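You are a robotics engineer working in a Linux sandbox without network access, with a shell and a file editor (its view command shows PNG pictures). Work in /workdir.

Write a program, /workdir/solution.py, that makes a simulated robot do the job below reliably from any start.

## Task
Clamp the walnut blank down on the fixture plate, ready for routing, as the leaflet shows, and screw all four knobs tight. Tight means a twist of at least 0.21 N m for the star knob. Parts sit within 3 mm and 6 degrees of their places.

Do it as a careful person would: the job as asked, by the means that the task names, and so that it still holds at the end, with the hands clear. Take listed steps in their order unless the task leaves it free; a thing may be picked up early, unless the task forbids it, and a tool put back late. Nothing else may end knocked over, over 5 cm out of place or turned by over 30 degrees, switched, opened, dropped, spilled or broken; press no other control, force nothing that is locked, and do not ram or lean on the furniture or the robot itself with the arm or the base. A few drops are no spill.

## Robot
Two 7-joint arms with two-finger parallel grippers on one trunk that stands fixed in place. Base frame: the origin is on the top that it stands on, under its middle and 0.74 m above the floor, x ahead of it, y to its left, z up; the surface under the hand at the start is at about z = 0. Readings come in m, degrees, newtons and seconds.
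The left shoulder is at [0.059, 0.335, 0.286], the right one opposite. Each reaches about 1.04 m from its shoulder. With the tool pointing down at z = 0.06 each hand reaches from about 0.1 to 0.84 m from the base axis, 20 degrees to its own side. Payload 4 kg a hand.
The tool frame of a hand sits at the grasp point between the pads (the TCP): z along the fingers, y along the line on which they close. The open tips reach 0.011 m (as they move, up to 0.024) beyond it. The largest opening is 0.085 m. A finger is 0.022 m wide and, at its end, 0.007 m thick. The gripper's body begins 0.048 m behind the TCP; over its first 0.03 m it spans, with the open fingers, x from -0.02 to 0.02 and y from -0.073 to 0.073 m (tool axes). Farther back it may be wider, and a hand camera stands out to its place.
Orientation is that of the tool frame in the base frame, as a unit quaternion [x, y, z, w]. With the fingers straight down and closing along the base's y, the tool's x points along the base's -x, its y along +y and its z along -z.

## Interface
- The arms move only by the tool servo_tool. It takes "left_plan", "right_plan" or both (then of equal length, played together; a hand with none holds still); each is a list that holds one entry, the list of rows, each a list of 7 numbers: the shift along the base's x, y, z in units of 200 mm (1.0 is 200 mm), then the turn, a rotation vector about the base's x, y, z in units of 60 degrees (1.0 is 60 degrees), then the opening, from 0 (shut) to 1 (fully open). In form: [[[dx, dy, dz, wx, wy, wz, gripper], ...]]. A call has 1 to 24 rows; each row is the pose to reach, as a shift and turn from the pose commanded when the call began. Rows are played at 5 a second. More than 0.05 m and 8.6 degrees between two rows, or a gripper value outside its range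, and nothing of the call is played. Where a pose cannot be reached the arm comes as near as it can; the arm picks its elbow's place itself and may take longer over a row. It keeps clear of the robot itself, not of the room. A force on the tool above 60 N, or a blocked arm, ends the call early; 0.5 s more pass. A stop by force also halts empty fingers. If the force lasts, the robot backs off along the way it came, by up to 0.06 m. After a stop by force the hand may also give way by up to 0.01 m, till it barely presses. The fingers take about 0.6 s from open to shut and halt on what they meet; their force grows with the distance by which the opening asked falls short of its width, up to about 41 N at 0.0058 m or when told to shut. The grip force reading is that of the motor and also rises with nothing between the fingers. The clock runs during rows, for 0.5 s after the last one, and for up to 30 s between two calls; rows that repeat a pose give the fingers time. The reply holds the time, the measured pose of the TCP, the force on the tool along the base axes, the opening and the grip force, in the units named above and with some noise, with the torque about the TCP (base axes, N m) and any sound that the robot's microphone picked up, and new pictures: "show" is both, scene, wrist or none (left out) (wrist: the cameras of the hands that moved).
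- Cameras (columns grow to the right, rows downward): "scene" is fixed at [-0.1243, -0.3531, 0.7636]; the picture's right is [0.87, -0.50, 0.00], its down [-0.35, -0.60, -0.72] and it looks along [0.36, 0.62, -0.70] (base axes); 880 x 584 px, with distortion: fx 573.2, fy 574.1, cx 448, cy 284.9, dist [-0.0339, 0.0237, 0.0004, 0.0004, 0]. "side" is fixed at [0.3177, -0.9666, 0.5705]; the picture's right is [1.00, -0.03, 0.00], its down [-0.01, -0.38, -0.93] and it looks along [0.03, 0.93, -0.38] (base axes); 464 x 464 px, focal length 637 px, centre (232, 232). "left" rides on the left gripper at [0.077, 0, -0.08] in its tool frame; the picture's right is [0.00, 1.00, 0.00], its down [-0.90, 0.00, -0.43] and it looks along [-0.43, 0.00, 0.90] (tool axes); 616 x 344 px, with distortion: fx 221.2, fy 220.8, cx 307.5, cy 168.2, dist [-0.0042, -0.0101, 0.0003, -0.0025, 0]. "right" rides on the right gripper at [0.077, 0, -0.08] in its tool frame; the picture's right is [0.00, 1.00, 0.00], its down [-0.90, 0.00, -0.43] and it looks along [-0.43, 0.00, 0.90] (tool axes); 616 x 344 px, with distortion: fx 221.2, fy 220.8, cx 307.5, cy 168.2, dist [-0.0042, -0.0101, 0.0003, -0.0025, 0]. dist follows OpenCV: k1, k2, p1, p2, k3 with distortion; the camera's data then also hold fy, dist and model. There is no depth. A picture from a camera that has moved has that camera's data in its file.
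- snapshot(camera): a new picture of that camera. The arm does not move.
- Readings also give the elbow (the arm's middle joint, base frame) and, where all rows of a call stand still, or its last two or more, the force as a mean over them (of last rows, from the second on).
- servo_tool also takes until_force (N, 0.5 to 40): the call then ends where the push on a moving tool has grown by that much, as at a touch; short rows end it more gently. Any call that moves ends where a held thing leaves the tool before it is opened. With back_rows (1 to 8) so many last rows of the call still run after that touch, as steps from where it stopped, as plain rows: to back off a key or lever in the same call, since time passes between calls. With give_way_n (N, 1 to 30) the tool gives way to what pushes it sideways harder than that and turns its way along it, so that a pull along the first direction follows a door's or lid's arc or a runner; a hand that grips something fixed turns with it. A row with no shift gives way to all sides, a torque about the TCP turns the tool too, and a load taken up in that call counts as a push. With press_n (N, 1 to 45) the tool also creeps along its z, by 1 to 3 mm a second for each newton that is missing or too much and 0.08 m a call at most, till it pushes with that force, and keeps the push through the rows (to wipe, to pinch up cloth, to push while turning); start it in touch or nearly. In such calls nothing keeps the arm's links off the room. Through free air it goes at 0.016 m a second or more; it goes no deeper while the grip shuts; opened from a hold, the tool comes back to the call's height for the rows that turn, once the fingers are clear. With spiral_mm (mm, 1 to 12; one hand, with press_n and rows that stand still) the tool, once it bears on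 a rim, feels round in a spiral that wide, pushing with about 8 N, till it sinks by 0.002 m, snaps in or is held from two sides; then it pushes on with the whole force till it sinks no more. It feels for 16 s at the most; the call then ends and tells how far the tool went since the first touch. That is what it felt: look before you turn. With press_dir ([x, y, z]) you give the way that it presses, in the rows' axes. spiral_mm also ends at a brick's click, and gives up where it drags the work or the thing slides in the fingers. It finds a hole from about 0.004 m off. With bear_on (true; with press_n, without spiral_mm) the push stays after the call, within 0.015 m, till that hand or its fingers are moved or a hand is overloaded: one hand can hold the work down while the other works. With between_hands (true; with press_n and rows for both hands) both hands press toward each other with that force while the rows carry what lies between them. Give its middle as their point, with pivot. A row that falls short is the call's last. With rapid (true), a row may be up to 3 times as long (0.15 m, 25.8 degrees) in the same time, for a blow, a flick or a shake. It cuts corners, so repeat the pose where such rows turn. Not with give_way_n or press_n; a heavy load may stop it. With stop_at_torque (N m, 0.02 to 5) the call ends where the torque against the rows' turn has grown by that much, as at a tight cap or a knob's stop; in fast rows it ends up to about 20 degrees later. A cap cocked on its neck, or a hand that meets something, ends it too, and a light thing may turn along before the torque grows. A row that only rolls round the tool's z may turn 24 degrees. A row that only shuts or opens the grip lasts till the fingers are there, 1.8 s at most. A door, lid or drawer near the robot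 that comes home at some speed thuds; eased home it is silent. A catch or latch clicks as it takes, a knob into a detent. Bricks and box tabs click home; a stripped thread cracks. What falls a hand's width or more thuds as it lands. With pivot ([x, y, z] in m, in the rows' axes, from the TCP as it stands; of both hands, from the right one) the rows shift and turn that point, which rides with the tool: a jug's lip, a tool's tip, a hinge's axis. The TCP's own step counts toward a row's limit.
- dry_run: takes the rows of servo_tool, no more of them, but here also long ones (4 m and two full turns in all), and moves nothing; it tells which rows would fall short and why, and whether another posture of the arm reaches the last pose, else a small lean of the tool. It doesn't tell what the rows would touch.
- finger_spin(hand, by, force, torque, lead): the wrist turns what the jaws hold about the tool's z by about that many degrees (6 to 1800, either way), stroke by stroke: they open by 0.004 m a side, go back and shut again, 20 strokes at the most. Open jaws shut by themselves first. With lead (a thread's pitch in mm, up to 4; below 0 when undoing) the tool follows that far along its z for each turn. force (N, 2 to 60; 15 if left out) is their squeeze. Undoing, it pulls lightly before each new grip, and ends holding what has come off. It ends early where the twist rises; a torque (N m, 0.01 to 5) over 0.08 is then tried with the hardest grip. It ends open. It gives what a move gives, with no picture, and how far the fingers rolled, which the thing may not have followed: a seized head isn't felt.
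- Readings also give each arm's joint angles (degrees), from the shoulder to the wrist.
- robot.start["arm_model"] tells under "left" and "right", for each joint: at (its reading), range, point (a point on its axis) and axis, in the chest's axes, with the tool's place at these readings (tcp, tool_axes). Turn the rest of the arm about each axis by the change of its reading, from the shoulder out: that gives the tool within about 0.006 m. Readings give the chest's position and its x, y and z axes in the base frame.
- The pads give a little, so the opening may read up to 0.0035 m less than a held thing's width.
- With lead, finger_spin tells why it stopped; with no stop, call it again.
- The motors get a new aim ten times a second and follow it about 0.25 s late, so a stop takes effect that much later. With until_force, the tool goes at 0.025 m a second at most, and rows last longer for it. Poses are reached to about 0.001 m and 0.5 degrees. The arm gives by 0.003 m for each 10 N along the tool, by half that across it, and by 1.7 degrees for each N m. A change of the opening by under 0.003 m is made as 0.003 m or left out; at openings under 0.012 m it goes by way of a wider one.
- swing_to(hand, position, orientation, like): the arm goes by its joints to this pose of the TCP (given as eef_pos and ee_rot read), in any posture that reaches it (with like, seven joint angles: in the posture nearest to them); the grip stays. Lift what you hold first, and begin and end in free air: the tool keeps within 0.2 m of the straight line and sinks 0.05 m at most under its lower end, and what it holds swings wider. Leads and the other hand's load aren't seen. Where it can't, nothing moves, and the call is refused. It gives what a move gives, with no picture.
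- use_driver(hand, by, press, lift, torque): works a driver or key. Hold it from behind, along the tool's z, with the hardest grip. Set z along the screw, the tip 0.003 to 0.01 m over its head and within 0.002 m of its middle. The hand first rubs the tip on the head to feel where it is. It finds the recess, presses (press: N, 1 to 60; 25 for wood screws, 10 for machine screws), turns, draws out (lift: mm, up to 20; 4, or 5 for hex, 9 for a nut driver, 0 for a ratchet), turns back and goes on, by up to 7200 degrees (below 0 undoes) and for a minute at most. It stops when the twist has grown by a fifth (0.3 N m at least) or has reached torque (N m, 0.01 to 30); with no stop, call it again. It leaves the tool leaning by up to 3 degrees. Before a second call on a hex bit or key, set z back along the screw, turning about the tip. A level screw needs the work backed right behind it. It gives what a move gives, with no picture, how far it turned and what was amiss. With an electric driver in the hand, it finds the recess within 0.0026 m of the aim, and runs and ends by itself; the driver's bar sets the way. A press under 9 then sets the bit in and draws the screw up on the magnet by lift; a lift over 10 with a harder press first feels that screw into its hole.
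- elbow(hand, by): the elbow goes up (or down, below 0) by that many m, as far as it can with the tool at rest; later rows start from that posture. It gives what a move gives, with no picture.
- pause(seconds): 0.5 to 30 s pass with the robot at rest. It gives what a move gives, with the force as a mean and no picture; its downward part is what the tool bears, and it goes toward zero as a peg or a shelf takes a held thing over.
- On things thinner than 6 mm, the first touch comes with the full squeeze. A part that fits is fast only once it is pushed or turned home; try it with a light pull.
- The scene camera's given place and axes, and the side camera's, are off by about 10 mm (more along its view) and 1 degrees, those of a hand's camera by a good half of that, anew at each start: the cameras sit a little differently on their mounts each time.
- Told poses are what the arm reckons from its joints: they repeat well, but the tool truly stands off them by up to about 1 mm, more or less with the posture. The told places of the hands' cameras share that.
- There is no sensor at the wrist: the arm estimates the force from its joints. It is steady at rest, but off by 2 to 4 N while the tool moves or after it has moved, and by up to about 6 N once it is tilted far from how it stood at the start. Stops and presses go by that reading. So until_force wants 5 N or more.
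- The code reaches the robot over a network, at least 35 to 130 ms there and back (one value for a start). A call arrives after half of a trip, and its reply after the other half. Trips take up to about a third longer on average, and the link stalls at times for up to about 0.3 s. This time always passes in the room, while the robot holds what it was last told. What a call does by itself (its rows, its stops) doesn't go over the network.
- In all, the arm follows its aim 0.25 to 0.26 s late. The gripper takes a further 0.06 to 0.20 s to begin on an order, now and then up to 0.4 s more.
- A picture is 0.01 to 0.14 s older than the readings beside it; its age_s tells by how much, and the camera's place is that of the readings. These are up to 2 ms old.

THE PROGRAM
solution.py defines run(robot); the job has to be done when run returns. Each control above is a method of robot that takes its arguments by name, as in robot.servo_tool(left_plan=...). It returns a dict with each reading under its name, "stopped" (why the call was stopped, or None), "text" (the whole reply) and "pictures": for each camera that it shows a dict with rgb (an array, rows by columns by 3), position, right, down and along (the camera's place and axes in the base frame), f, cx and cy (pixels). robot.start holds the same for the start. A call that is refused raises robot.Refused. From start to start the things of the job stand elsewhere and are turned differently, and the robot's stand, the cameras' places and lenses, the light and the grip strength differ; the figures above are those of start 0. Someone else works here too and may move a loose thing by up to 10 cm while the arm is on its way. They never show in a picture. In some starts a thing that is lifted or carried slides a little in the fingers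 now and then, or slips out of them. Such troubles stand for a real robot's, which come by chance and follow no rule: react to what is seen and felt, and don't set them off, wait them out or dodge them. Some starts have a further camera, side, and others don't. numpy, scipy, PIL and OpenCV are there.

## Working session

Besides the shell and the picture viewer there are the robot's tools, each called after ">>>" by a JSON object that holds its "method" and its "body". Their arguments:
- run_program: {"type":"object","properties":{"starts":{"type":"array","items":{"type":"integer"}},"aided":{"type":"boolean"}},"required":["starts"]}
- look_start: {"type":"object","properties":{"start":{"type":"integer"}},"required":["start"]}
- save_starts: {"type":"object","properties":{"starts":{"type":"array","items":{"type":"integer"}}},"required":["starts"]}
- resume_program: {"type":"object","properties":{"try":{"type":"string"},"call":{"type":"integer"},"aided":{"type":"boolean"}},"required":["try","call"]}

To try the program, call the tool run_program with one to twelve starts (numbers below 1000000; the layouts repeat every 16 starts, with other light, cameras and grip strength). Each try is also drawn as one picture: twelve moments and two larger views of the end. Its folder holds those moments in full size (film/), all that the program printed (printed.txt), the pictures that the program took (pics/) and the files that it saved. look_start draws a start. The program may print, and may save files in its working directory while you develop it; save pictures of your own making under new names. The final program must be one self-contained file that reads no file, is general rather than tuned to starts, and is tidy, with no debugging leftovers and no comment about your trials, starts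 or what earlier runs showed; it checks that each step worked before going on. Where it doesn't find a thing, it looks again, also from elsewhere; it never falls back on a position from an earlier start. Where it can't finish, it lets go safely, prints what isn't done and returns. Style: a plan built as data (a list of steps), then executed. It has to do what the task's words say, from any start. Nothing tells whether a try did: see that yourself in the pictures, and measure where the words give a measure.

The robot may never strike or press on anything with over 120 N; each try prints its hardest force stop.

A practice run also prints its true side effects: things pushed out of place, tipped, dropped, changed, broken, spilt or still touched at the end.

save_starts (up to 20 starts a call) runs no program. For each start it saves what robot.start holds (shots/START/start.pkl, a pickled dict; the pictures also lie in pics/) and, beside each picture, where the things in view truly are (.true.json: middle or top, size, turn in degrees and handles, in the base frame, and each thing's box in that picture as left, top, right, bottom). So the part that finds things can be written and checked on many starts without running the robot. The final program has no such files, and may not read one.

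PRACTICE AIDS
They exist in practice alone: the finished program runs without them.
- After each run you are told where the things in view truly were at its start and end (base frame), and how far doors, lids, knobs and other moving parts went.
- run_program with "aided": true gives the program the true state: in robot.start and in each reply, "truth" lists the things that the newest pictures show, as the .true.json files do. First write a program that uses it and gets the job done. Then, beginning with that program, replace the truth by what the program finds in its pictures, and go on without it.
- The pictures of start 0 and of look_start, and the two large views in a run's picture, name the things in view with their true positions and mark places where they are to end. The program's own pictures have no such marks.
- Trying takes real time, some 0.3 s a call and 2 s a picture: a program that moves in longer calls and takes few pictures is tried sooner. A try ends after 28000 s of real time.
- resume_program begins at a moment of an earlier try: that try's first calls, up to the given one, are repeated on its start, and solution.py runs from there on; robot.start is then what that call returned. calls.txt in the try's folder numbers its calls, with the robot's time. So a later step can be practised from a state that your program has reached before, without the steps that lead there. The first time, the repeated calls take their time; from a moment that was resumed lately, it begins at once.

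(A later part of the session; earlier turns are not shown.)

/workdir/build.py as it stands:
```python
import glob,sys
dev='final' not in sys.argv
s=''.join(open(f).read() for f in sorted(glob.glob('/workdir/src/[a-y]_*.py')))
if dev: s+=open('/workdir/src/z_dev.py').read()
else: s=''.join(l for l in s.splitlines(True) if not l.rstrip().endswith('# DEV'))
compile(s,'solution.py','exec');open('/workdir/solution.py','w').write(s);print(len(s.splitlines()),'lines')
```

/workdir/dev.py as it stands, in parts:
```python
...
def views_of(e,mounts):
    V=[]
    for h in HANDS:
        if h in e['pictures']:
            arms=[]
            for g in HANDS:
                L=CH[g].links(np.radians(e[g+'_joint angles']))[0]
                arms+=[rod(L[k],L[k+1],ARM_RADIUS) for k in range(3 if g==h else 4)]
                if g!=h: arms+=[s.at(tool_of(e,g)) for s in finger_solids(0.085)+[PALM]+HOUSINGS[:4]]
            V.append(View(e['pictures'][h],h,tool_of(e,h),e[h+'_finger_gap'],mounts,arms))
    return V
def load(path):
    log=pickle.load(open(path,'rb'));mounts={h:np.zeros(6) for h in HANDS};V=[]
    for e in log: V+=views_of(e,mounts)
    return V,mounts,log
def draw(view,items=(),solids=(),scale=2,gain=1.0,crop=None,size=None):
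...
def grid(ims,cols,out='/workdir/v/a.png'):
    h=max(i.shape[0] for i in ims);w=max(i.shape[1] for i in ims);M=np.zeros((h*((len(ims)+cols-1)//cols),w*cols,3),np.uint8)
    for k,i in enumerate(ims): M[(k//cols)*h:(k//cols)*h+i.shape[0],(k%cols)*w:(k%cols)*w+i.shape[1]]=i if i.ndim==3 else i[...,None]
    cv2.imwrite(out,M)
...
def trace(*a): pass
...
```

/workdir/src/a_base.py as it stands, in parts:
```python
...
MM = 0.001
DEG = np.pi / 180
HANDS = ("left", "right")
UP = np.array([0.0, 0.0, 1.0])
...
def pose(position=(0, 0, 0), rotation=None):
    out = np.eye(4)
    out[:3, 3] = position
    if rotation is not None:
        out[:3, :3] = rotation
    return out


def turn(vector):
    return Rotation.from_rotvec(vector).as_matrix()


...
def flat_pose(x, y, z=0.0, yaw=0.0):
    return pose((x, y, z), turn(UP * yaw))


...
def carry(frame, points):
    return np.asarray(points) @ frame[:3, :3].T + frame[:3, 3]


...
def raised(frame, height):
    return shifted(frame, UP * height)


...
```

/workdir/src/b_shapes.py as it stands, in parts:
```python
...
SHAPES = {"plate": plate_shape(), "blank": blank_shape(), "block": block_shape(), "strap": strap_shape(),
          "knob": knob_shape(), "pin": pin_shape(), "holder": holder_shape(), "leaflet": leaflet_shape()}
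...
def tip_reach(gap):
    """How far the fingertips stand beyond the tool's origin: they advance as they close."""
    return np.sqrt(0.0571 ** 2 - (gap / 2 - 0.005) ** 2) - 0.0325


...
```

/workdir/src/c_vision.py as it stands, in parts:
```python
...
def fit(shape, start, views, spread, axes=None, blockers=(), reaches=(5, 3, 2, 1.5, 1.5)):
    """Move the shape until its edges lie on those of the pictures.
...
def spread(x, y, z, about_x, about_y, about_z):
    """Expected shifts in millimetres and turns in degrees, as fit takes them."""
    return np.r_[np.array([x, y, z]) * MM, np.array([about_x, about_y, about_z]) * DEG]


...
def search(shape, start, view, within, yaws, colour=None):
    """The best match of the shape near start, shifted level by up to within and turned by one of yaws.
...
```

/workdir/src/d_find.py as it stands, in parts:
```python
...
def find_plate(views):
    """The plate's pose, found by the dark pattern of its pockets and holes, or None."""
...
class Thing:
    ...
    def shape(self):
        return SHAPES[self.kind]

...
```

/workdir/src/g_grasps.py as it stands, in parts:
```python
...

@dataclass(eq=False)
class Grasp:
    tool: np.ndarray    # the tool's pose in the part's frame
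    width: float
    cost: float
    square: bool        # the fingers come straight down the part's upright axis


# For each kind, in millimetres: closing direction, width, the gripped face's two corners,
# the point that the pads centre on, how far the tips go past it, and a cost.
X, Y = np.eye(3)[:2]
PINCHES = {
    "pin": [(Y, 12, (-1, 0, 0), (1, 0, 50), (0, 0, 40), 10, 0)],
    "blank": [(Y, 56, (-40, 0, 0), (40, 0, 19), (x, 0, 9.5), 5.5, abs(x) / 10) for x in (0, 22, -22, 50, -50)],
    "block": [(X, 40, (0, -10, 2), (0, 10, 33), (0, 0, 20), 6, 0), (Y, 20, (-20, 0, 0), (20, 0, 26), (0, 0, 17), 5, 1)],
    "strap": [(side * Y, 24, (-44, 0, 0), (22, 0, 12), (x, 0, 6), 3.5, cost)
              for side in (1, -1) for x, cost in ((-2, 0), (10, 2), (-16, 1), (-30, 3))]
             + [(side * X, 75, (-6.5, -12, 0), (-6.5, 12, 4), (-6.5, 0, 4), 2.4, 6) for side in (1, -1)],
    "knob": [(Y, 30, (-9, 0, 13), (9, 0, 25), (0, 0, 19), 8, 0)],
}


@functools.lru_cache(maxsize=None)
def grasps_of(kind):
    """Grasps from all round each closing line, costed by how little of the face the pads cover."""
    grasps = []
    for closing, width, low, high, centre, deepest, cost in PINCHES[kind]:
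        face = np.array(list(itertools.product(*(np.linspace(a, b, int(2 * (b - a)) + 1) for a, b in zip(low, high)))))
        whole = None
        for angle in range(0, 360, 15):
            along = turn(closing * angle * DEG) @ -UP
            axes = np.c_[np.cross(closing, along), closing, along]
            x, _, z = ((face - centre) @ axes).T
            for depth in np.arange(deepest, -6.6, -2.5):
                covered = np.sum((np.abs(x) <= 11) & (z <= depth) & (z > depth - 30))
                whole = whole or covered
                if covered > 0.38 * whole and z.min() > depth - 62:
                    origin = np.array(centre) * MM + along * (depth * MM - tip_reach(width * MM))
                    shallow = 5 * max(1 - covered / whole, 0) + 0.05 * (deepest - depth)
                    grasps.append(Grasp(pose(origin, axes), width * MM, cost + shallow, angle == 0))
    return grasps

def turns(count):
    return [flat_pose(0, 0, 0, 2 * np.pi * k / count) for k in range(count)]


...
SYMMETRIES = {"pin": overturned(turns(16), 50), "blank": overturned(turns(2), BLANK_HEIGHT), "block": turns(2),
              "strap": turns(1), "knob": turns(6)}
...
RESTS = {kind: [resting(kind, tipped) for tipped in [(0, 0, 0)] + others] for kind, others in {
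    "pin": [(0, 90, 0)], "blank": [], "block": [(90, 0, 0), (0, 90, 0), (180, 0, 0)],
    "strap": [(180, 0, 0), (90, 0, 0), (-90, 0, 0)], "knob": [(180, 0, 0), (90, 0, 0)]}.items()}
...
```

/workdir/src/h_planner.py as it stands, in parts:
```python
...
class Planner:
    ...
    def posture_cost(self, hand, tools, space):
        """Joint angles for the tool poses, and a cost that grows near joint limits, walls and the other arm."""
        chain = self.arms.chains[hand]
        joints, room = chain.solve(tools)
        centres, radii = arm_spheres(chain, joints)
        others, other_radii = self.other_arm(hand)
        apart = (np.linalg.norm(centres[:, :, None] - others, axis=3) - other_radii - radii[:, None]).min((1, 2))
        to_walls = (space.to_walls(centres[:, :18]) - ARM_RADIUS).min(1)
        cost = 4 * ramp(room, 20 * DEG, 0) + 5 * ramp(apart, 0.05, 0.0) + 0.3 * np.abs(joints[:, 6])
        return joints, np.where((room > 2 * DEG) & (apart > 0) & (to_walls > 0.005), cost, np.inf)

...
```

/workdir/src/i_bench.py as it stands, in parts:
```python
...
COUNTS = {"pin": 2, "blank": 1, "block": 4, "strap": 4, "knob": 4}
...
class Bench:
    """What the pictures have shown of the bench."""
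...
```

View /workdir/v/a.png

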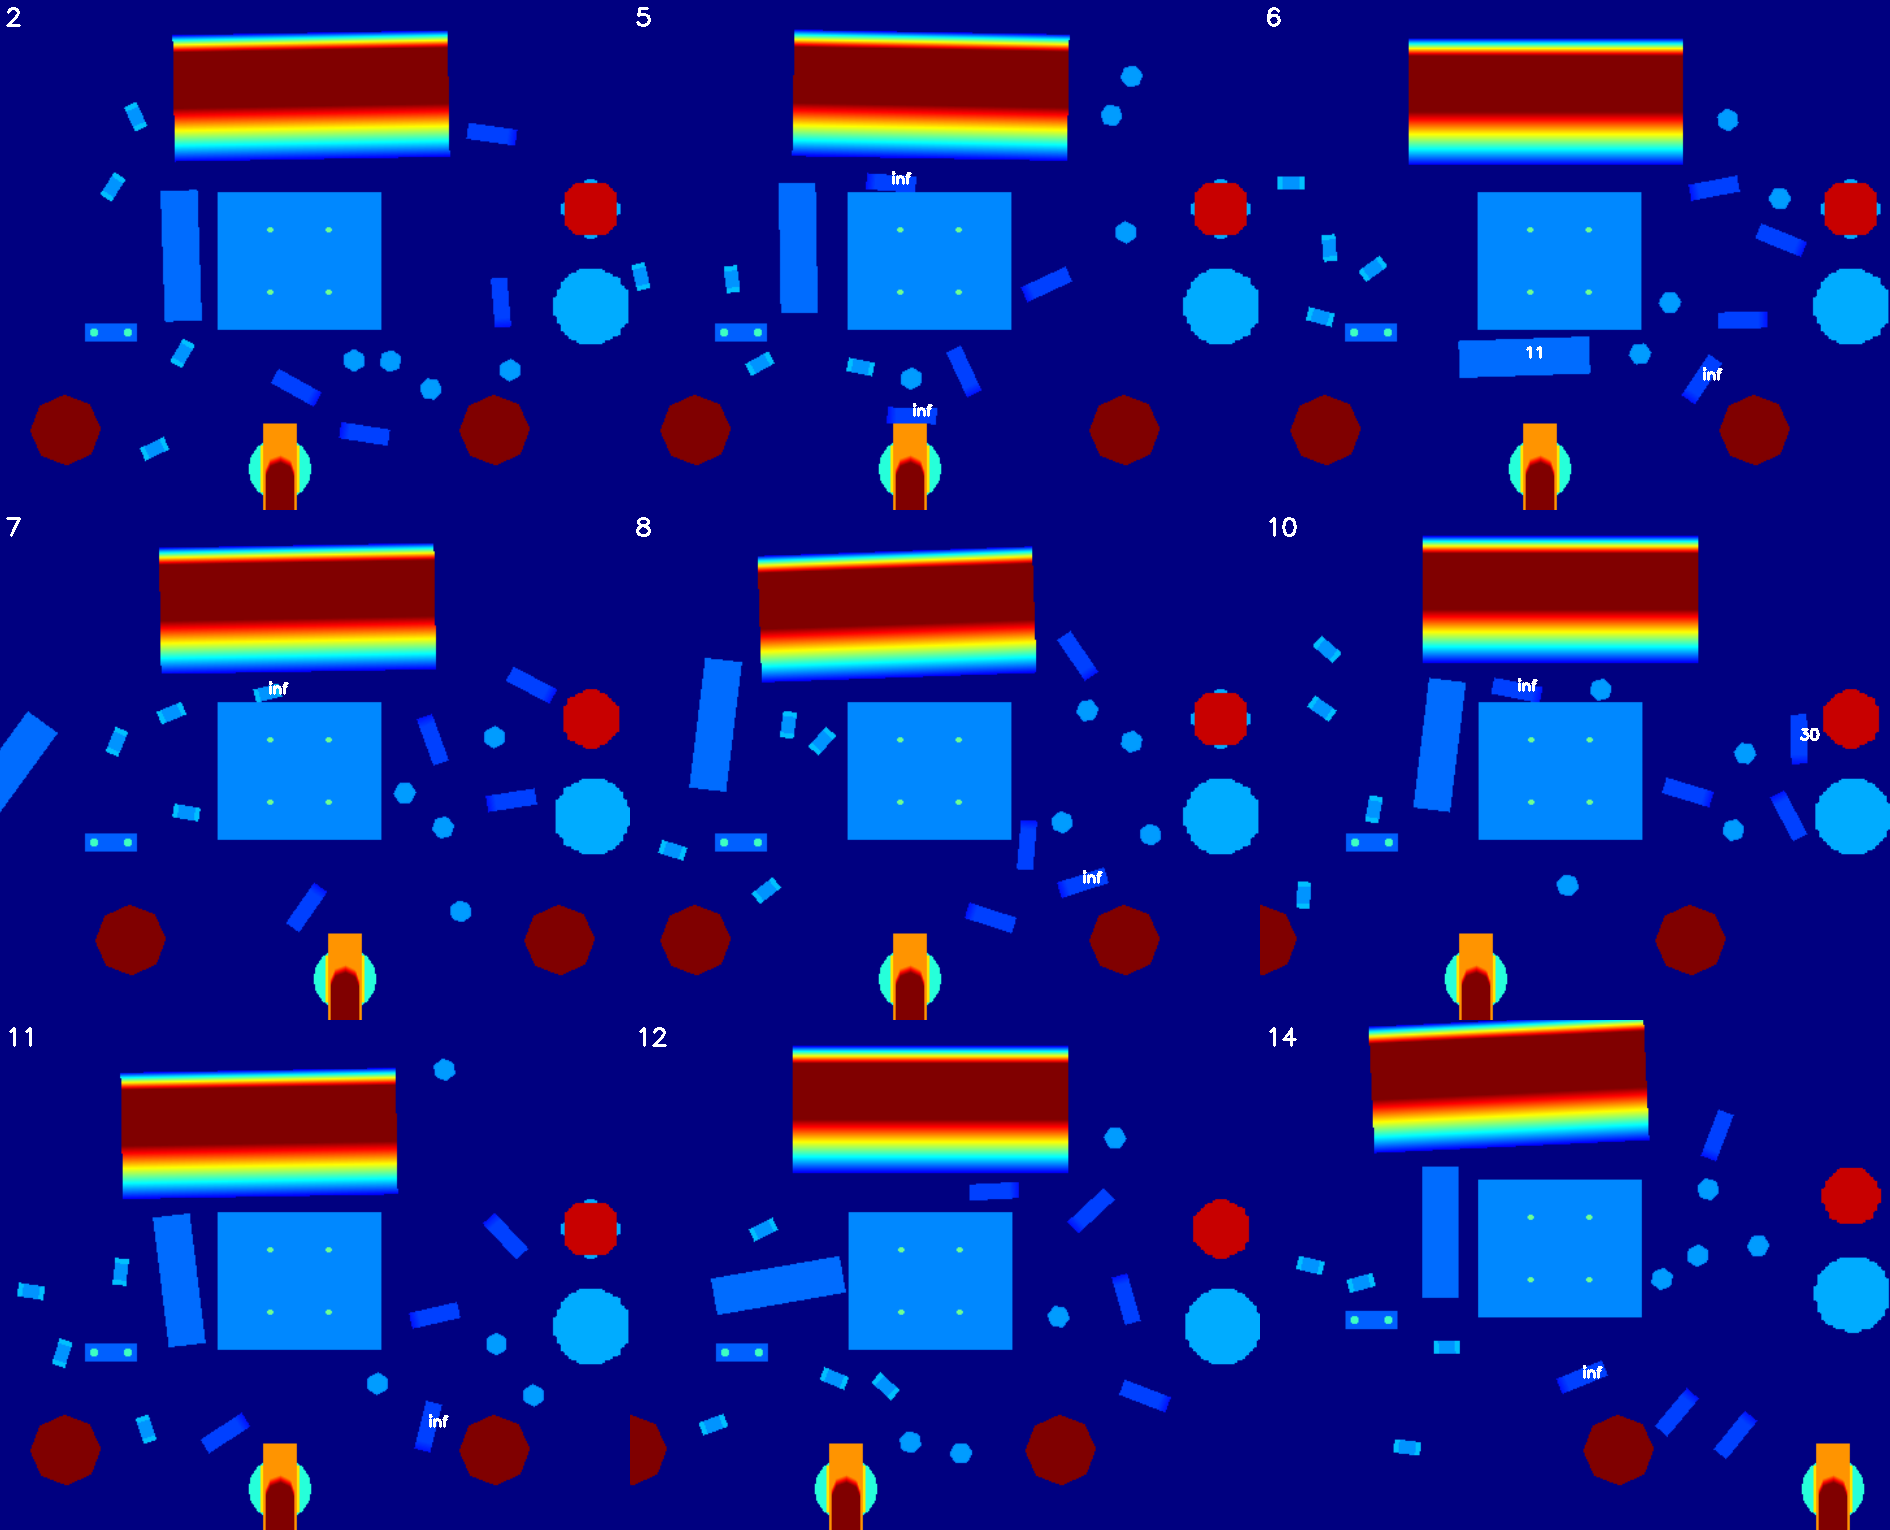

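```bash
cd /workdir && python3 - <<'E'
p='src/g_grasps.py';s=open(p).read()
a=s.index('@dataclass(eq=False)\nclass Grasp');b=s.index('def turns(count)');c=s.index('@dataclass(eq=False)\nclass Slot')
rests=s[b:c]
s=s[:a]+'X, Y = np.eye(3)[:2]\n\n\n'+rests+'''@dataclass(eq=False)
class Grasp:
    tool: np.ndarray    # the tool's pose in the part's frame
    width: float
    cost: float
    square: bool        # the fingers come straight down the middle of the upright part


# For each kind, in millimetres: closing direction, width, two corners of the gripped face, how far the
# tips go past the point that the pads centre on, and such points with their costs.
PINCHES = {
    "pin": [(Y, 12, (-1, 0, 0), (1, 0, 50), 10, {(0, 0, 40): 0})],
    "blank": [(Y, 56, (-70, 0, 0), (70, 0, 19), 5.5, {(x, 0, 9.5): abs(x) / 10 for x in (0, 20, -20, 45, -45)})],
    "block": [(X, 40, (0, -10, 2), (0, 10, 33), 6, {(0, y, 20): abs(y) / 2 for y in (0, 7, -7)}),
              (Y, 20, (-20, 0, 0), (20, 0, 26), 5, {(x, 0, 17): 1 + abs(x) / 4 for x in (0, 10, -10)})],
    "strap": [(side * Y, 24, (-44, 0, 0), (22, 0, 12), 3.5, {(-2, 0, 6): 0, (10, 0, 6): 2, (-16, 0, 6): 1, (-30, 0, 6): 3})
              for side in (1, -1)]
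             + [(side * X, 75, (-6.5, -12, 0), (-6.5, 12, 4), 2.4, {(-6.5, y, 4): 6 + abs(y) / 4 for y in (0, 5, -5, 9, -9)})
                for side in (1, -1)],
    "knob": [(Y, 30, (-9, 0, 13), (9, 0, 25), 8, {(x, 0, 19): abs(x) / 2 for x in (0, 6, -6)})],
}


@functools.lru_cache(maxsize=None)
def grasps_of(kind):
    """Grasps from all round each closing line, costed by how little of the face the pads cover."""
    grasps = []
    for closing, width, low, high, deepest, centres in PINCHES[kind]:
        face = np.array(list(itertools.product(*(np.linspace(a, b, int(2 * (b - a)) + 1) for a, b in zip(low, high)))))
        whole = None
        for (centre, cost), angle in itertools.product(centres.items(), range(0, 360, 15)):
            along = turn(closing * angle * DEG) @ -UP
            axes = np.c_[np.cross(closing, along), closing, along]
            x, _, z = ((face - centre) @ axes).T
            depths = set()
            for rest in RESTS[kind] + [RESTS[kind][0] @ symmetry for symmetry in SYMMETRIES[kind][-1:]]:
                sideways, level, down = -rest[2, :3] @ axes
                if down > 0.6 and abs(level) < 0.1:
                    limit = (carry(rest, np.array(centre) * MM)[2] / MM - 11 * abs(sideways) - 1.6) / down
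                    depths |= {round(min(limit, deepest) - less, 1) for less in (0, 3, 6)}
            for depth in sorted(depths, reverse=True):
                covered = np.sum((np.abs(x) <= 11) & (z <= depth) & (z > depth - 30))
                whole = whole or covered
                if covered > 0.2 * whole and z.min() > depth - 62:
                    origin = np.array(centre) * MM + along * (depth * MM - tip_reach(width * MM))
                    shallow = 9 * max(1 - covered / whole, 0) ** 2 + 0.2 * (deepest - depth)
                    grasps.append(Grasp(pose(origin, axes), width * MM, cost + shallow, angle == 0 and cost == 0))
    return grasps


'''+s[c:]
open(p,'w').write(s)
p='src/h_planner.py';s=open(p).read()
s=s.replace('''        apart = (np.linalg.norm(centres[:, :, None] - others, axis=3) - other_radii - radii[:, None]).min((1, 2))
''','''        apart = np.linalg.norm(centres[:, :, None] - others, axis=3) - other_radii - radii[:, None]
        apart = np.minimum(apart[:, :-1].min((1, 2)), apart[:, -1, 12:].min(1))
''')
open(p,'w').write(s)
E
cat > all8.sh <<'E'
(OMP_NUM_THREADS=1 python3 t8.py 0 1 2 3 4 5 6 7 > v/o1.txt 2>&1 & OMP_NUM_THREADS=1 python3 t8.py 8 9 10 11 12 13 14 15 > v/o2.txt 2>&1; wait); cat v/o1.txt v/o2.txt | sed 's/v[0-9]* //g'
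E
python3 -c "
from dev import *
print({k:len(grasps_of(k)) for k in COUNTS})"; bash all8.sh
```

```text
{'pin': 52, 'blank': 174, 'block': 359, 'strap': 802, 'knob': 108}
0 | pin L5/15° L3/15° | blank L5/15° | block L2 L2 L3/15° L6/15° | strap L3 L5 L11 L34 | knob L0 R2 R3 R17>/15° R2 rows 531 32s
1 | pin R0 R2 | blank R4/15° | block R1 R2 R8/15° L11/30°^25 | strap L3 L3 L5 L6/15° | knob L1 L3 R3^26 R3 rows 525 27s
2 | pin R0 R2 | blank R2 | block R0 R1 R3/15° L8/15°^21 | strap L3 L3 R8/15° R11/30° | knob L2 L0 L16>/15° R2 R21>/30° R0 rows 662 42s
3 | pin R0 R2 | blank L5 | block L2 R3 R2 L9/30° | strap L2 L3 R8/15° R16/15° | knob L2 L0 L1 L20>/30° R2 rows 688 35s
4 | pin R0 R2 | blank R2 | block R0 R1 L3^18 L3/15° | strap L6/15° L6/15° L6 R10/15° | knob L2 L1 L1 L3 rows 538 28s
5 | pin R0 R2 | blank R2 | block R0 R2 R3 R6/15° | strap L4 L4 L18w L24/15°w | knob L3 R7^22 R6 R18>/15° R1 rows 600 34s
6 | pin R0 R2 | blank R20 | block R0 R3 R4/15° L5/15° | strap L3 L3 L8/15° L13/30° | knob L0 L1 R3^22 R6 rows 522 27s
7 | pin R0 R3/15° | blank L7/15° | block R3 R1 R3/15° R13 | strap L4 L4 L7/15° L9/15° | knob L0 L0 L0 L2 rows 645 28s
8 | pin R0 R2 | blank R4 | block R0 R3 R5/15° R5 | strap L5 L10 R10 L15/15° | knob L0 L1 R8 L17>/15° R2 rows 688 35s
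9 | pin R0 R3/15° | blank R1 | block R1 R2 R4/15° L5 | strap L3 L4 L4 L9 | knob L0 L1 R2^18 R3 rows 535 28s
10 | pin R1 R3/15° | blank R4 | block R1 L2 R7 L14/45° | strap L3 R10/15° R21w R34/15° | knob L2 L10 L15>/15°^30 L0 L18>/30° L0 rows 678 41s
11 | pin R0 R2 | blank R2 | block R1 R2 L6/15° L8/30° | strap L2 R8/15° R6/15° the left arm has no clear way rows 443 15s
12 | pin R1 R3/15° | blank R3 | block R1 L4 L3/15° R9/15° | strap R5 R7/15° L10 L16/30° | knob L0 L1^24 L1 R6 rows 590 27s
13 | pin L5/15° L3/15° | blank L5/15° | block L1^20 R2 L6/15° L6^20 | strap L3 R5 R3 R6 | knob R0 R0 R0 L2 rows 595 27s
14 | pin L4 L3/15° | blank L5/15° | block L1 L1 L3/15° L5/15° | strap L3 L9/15° L13/30° R31>/15° L8/15° | knob L1 L2 L5 L21>/15° L3 rows 582 42s
15 | pin R0 R2 | blank R2 | block R1 R1 L3 R8/15° | strap R3^20 L5 L4 L11/30°^19 | knob L1 L3 R32^19 R21>/30° R0 rows 688 34s
```

```bash
cd /workdir && python3 build.py
```

```text
1678 lines
```

>>> {"method": "run_program", "body": {"starts": [1,9]}}

```text
start 1: the program ran to its end; ended at 27 s after 8 calls; force stops 0; side effects: none; picture: runs/009_start1/film.png
truly, at the start (base frame, m): locating pin middle [0.21, 0.286, 0.029], turned -90.0 degrees; locating pin middle [0.21, 0.234, 0.029], turned -90.0 degrees; walnut blank middle [0.343, 0.337, 0.01], turned 18.0 degrees; heel block middle [0.072, 0.055, 0.017], turned -160.0 degrees; strap clamp middle [0.23, -0.238, 0.006], turned -58.0 degrees; heel block middle [0.07, 0.112, 0.017], turned 33.0 degrees; strap clamp middle [0.114, -0.176, 0.006], turned 39.0 degrees; heel block middle [0.515, 0.257, 0.017], turned -157.0 degrees; strap clamp middle [0.113, -0.03, 0.006], turned 74.0 degrees; heel block middle [0.185, 0.144,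 0.017], turned -87.0 degrees; strap clamp middle [0.357, -0.196, 0.006], turned -102.0 degrees; star knob middle [0.382, -0.349, 0.014], turned -79.0 degrees; star knob middle [0.202, -0.344, 0.014], turned 43.0 degrees; star knob middle [0.296, -0.342, 0.014], turned 47.0 degrees; star knob middle [0.563, -0.296, 0.014], turned 77.0 degrees; fixture leaflet middle [0.548, 0.002, 0.133], turned -88.0 degrees
truly, at the end (base frame, m): locating pin middle [0.21, 0.286, 0.029], turned -90.0 degrees; locating pin middle [0.21, 0.234, 0.029], turned -90.0 degrees; walnut blank middle [0.343, 0.337, 0.01], turned 18.0 degrees; heel block middle [0.072, 0.055, 0.017], turned -160.0 degrees; strap clamp middle [0.23, -0.238, 0.006], turned -58.0 degrees; heel block middle [0.07, 0.112, 0.017], turned 33.0 degrees; strap clamp middle [0.114, -0.176, 0.006], turned 39.0 degrees; heel block middle [0.515, 0.257, 0.017], turned -157.0 degrees; strap clamp middle [0.113, -0.03, 0.006], turned 74.0 degrees; heel block middle [0.185, 0.144, 0.017], turned -87.0 degrees; strap clamp middle [0.357, -0.196, 0.006], turned -102.0 degrees; star knob middle [0.382, -0.349, 0.014], turned -79.0 degrees; star knob middle [0.202, -0.344, 0.014], turned 43.0 degrees; star knob middle [0.296, -0.342, 0.014], turned 47.0 degrees; star knob middle [0.563, -0.296, 0.014], turned 77.0 degrees; steel liner middle [0.4, -0.478, 0.064], turned -90.0 degrees
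Stopped: the fixture plate is not in sight. Not done: find the fixture plate, survey the bench with the left hand, survey the bench with the right hand, find the parts, fit pin 1 of 2, fit pin 2 of 2, fit blank 1 of 1, fit block 1 of 4, fit block 2 of 4, fit block 3 of 4, fit block 4 of 4, fit strap 1 of 4, fit strap 2 of 4, fit strap 3 of 4, fit strap 4 of 4, fit knob 1 of 4, fit knob 2 of 4, fit knob 3 of 4, fit knob 4 of 4, take the hands away.
real 23 cpu 1 sim 27

start 9: the program ran to its end; ended at 83 s after 23 calls; force stops 0; side effects: none; picture: runs/009_start9/film.png
truly, at the start (base frame, m): locating pin middle [0.21, 0.386, 0.029], turned -90.0 degrees; locating pin middle [0.21, 0.334, 0.029], turned -90.0 degrees; walnut blank middle [0.08, 0.157, 0.01], turned 169.0 degrees; heel block middle [0.329, 0.401, 0.017], turned -11.0 degrees; strap clamp middle [0.139, -0.217, 0.006], turned -68.0 degrees; heel block middle [0.396, 0.285, 0.017], turned -171.0 degrees; strap clamp middle [0.483, -0.212, 0.006], turned 24.0 degrees; heel block middle [0.364, 0.236, 0.017], turned 18.0 degrees; strap clamp middle [0.363, -0.188, 0.006], turned -42.0 degrees; heel block middle [0.481, 0.44, 0.017], turned 97.0 degrees; strap clamp middle [0.315, -0.101, 0.006], turned 106.0 degrees; star knob middle [0.175, -0.001, 0.014], turned 99.0 degrees; star knob middle [0.516, -0.304, 0.014], turned 105.0 degrees; star knob middle [0.228, -0.151, 0.014], turned 163.0 degrees; star knob middle [0.139, -0.074, 0.014], turned -44.0 degrees; fixture leaflet middle [0.584, 0.07, 0.133], turned -90.0 degrees
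truly, at the end (base frame, m): locating pin middle [0.21, 0.386, 0.029], turned -90.0 degrees; locating pin middle [0.21, 0.334, 0.029], turned -90.0 degrees; walnut blank middle [0.08, 0.157, 0.01], turned 169.0 degrees; heel block middle [0.329, 0.401, 0.017], turned -11.0 degrees; strap clamp middle [0.139, -0.217, 0.006], turned -68.0 degrees; heel block middle [0.396, 0.285, 0.017], turned -171.0 degrees; strap clamp middle [0.483, -0.212, 0.006], turned 24.0 degrees; heel block middle [0.364, 0.236, 0.017], turned 18.0 degrees; strap clamp middle [0.363, -0.188, 0.006], turned -42.0 degrees; heel block middle [0.481, 0.44, 0.017], turned 97.0 degrees; strap clamp middle [0.315, -0.101, 0.006], turned 106.0 degrees; star knob middle [0.175, -0.001, 0.014], turned 99.0 degrees; star knob middle [0.516, -0.304, 0.014], turned 105.0 degrees; star knob middle [0.228, -0.151, 0.014], turned 163.0 degrees; star knob middle [0.139, -0.074, 0.014], turned -44.0 degrees; fixture leaflet middle [0.584, 0.07, 0.133], turned -90.0 degrees
Stopped: the right camera gets no good view of the plate. Not done: survey the bench with the right hand, find the parts, fit pin 1 of 2, fit pin 2 of 2, fit blank 1 of 1, fit block 1 of 4, fit block 2 of 4, fit block 3 of 4, fit block 4 of 4, fit strap 1 of 4, fit strap 2 of 4, fit strap 3 of 4, fit strap 4 of 4, fit knob 1 of 4, fit knob 2 of 4, fit knob 3 of 4, fit knob 4 of 4, take the hands away.
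real 69 cpu 7 sim 82
```

```bash
cd /workdir && cat >> dev.py <<'E'
class Run:
    def __init__(s,name):
        s.dir=glob.glob(f'/workdir/runs/{name}')[0];s.start,s.trace,s.states=pickle.load(open(s.dir+'/trace.pkl','rb'))
        s.mounts={h:s.states[-1]['mounts'][h].copy() for h in HANDS}
        s.calls=[k+1 for k,r in enumerate(s.trace) if r['pictures']]
    def views(s,k):
        r=dict(s.start if k==0 else s.trace[k-1]);P={}
        n=0 if k==0 else s.calls.index(k)+1
        for h,p in r['pictures'].items():
            if h in HANDS:
                f=glob.glob(s.dir+'/pics/%03d_%s.*g'%(k,h));P[h]=dict(p,rgb=cv2.imread(f[0])[...,::-1])
        r['pictures']=P;return views_of(r,s.mounts)
    def view(s,k): return s.views(k)[0]
    def bench(s,call):
        st=[x for x in s.states if x['call']<=call][-1];b=Bench();b.plate,b.plates,b.walls=st['plate'],st['plates'],st['walls'];b.feet=[CH[h].shoulder[:2] for h in HANDS]
        b.leaflet=None if st['leaflet'] is None else Thing('leaflet',st['leaflet']);b.holder=None if st['holder'] is None else Thing('holder',st['holder'])
        b.things=[Thing(k,p) for k,p in st['things']]
        for sl,i in zip(b.slots,st['slots']): sl.thing=None if i is None else b.things[i]
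        v=b.clutter.votes;v[...,1]=2*np.unpackbits(st['clutter'])[:v[...,0].size].reshape(v.shape[:-1]);return b
E
ls runs/009_start1/pics | tr '\n' ' '; cat runs/009_start9/notes.txt; python3 - <<'E'
from dev import *
R=Run('009_start1');print(R.calls)
grid([R.view(k).rgb[...,::-1] for k in R.calls],2)
E
```

```text
000_left.json 000_left.png 000_right.json 000_right.png 000_scene.json 000_scene.png 000_side.json 000_side.png 003_right.json 003_right.png 006_left.json 006_left.png 007_left.json 007_left.png 008_left.json 008_left.png 010_right.json 010_right.png 011_right.json 011_right.png #0 STEP find the fixture plate 0.0
#4 STEP survey the bench with the left hand 18.5
#4   vantage left [301.33  81.53 227.52] 1.12
#6   vantage left [329.06  74.34 208.96] 2.61
#7   vantage left [303.99  53.22 227.91] 3.96
#9   calibrated left [ 2.57  1.87  2.51 -0.16  0.03 -0.32] [320.35  67.43  -0.12] 0.1 0.74
#9   vantage left [312.65  69.14 190.02] 4.69
#10   calibrated left [ 2.49  1.73  2.54 -0.17  0.03 -0.21] [320.37  67.39  -0.12] -0.0 0.67
#10   vantage left [363.91 239.82 189.18] 8.34
#11   calibrated left [ 2.4   1.37  2.94 -0.21  0.08 -0.35] [320.46  67.48  -0.46] 0.1 0.38
#11   vantage left [406.64 373.86 272.58] 1.55
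#12   vantage left [211.33 377.   269.77] 2.15
#13   vantage left [123.05  82.48 272.58] 2.53
#14 STEP survey the bench with the right hand 51.7
#14   vantage right [309.    47.23 226.86] 1.66
#18   vantage right [298.19  80.08 207.  ] 2.49
#19   vantage right [320.26  90.74 226.86] 3.74
#20   calibrated right [0. 0. 0. 0. 0. 0.] [320.46  67.48   0.  ] 0.1 5.0
#20   vantage right [344.75  53.73 187.14] 4.81
#22   calibrated right [0. 0. 0. 0. 0. 0.] [320.46  67.48   0.  ] 0.1 5.0
#22   vantage right [292.39  51.46 265.15] 6.13
#23   calibrated right [-0.07 -2.78  5.49 -2.67  0.73  0.32] [330.15  75.37   0.06] 0.2 4.93
[2, 4, 5, 6, 7, 8]Traceback (most recent call last):
  File "<stdin>", line 3, in <module>
  File "/workdir/dev.py", line 70, in view
    def view(s,k): return s.views(k)[0]
                          ~~~~~~~^^^
  File "/workdir/dev.py", line 68, in views
    f=glob.glob(s.dir+'/pics/%03d_%s.*g'%(k,h));P[h]=dict(p,rgb=cv2.imread(f[0])[...,::-1])
                                                                           ~^^^
IndexError: list index out of range
```

```bash
cd /workdir && python3 - <<'E'
s=open('dev.py').read()
s=s.replace("f=glob.glob(s.dir+'/pics/%03d_%s.*g'%(k,h));P[h]=dict(p,rgb=cv2.imread(f[0])[...,::-1])","f=s.dir+'/pics/%s_%s.png'%(sorted({x.split('/')[-1].split('_')[0] for x in glob.glob(s.dir+'/pics/*.png')},key=int)[n],h);P[h]=dict(p,rgb=cv2.imread(f)[...,::-1])")
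open('dev.py','w').write(s)
E
python3 - <<'E'
from dev import *
R=Run('009_start1');ims=[R.view(k).rgb[...,::-1] for k in R.calls[:3]]
R=Run('009_start9');P=R.states[-1]['plate'];ims+=[draw(R.view(k),[('plate',P)],scale=1) for k in R.calls[-5:-2]]
grid(ims,3)
E
```

```text
(no output)
```

View /workdir/v/a.png

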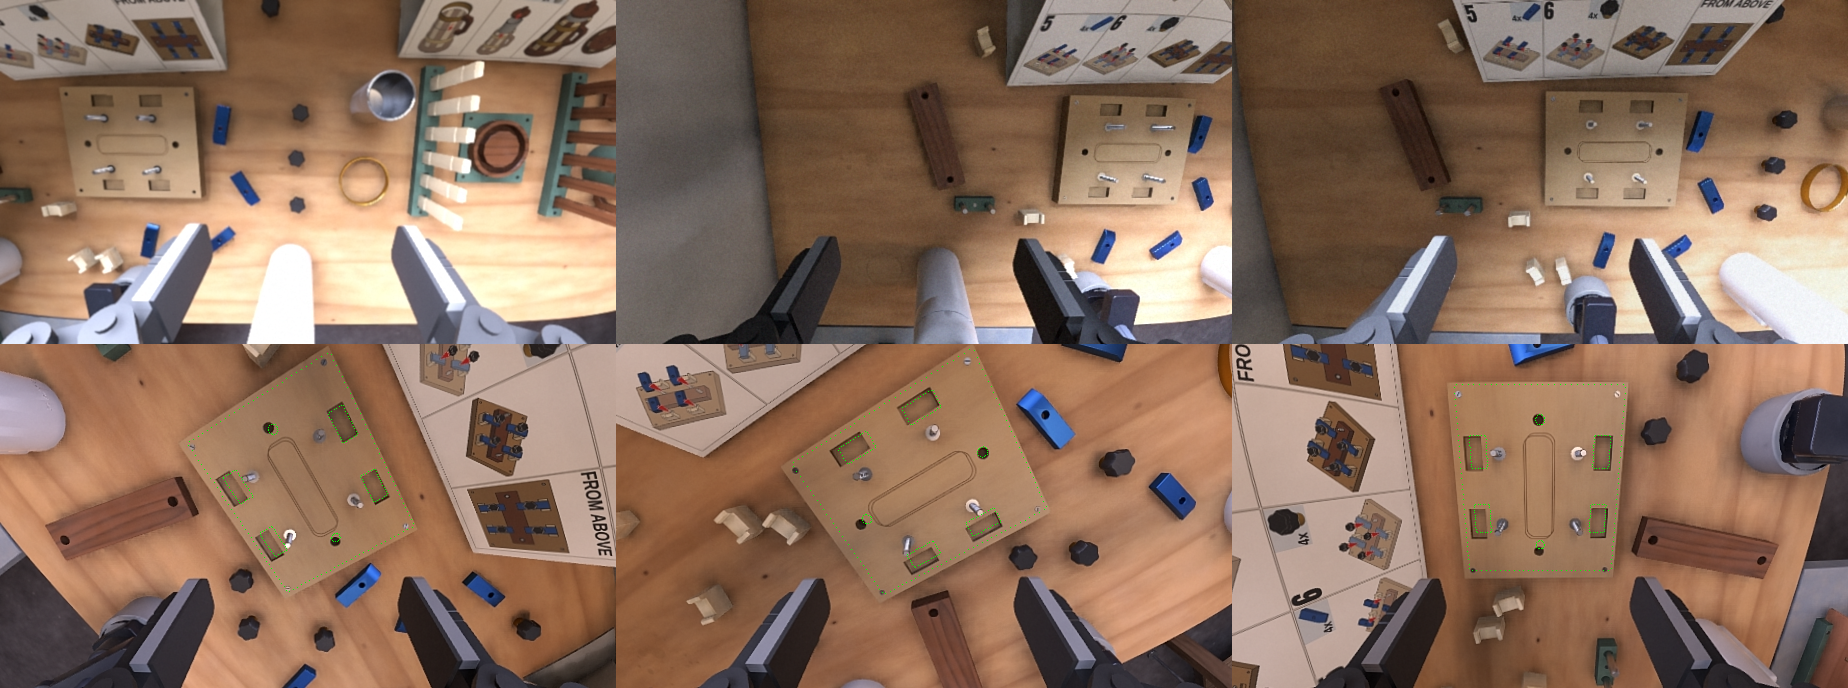

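```bash
cd /workdir && cat > t10.py <<'E'
from dev import *
shape=SHAPES['plate']
for name,P,ks in (('009_start1',flat_pose(.32,-.03),slice(0,4)),('009_start9',flat_pose(.32,.07),slice(-5,None))):
  R=Run(name)
  for h in HANDS: R.mounts[h][:]=0
  for k in R.calls[ks]:
    v=R.view(k);out=[]
    for dz in (-10,-5,0,5,10):
        sc,rough=search(shape,raised(P,dz*MM),v,0.02,np.arange(-2,3)*DEG)
        seen=fit(shape,rough,[v],spread(8,8,5,1,1,2),rough,(),(4,3,2,1.5,1.5))
        out.append('%.2f/%.2f z%.0f'%(sc,seen.support,seen.pose[2,3]*1000))
    print(name,k,'vis %.2f'%seen.visible,*out,find_plate([v]) is not None)
E
python3 t10.py
```

```text
009_start1 2 vis 1.00 0.39/0.49 z-14 0.40/0.93 z15 0.44/0.93 z15 0.61/0.93 z15 0.76/0.93 z15 False
009_start1 4 vis 1.00 0.41/0.51 z-15 0.38/0.51 z-1 0.43/0.95 z13 0.60/0.95 z13 0.77/0.95 z13 False
009_start1 5 vis 0.98 0.44/0.50 z-12 0.44/0.95 z11 0.53/0.95 z11 0.77/0.95 z11 0.83/0.95 z11 False
009_start1 6 vis 0.97 0.31/0.36 z-13 0.39/0.51 z-12 0.38/0.95 z15 0.49/0.95 z15 0.65/0.95 z15 False
009_start9 18 vis 1.00 0.39/0.44 z-7 0.39/0.46 z-5 0.34/0.42 z3 0.38/0.96 z15 0.44/0.96 z15 False
009_start9 19 vis 0.99 0.37/0.43 z-8 0.37/0.43 z-3 0.34/0.43 z-3 0.36/0.97 z16 0.42/0.97 z16 False
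009_start9 20 vis 1.00 0.38/0.45 z-4 0.39/0.45 z-4 0.35/0.45 z-4 0.38/0.96 z16 0.41/0.96 z16 False
009_start9 22 vis 0.96 0.34/0.39 z-5 0.37/0.42 z-2 0.38/0.42 z-2 0.35/0.75 z16 0.39/0.97 z16 False
009_start9 23 vis 1.00 0.39/0.47 z-5 0.43/0.47 z-5 0.40/0.54 z1 0.40/0.96 z16 0.59/0.96 z16 False
```

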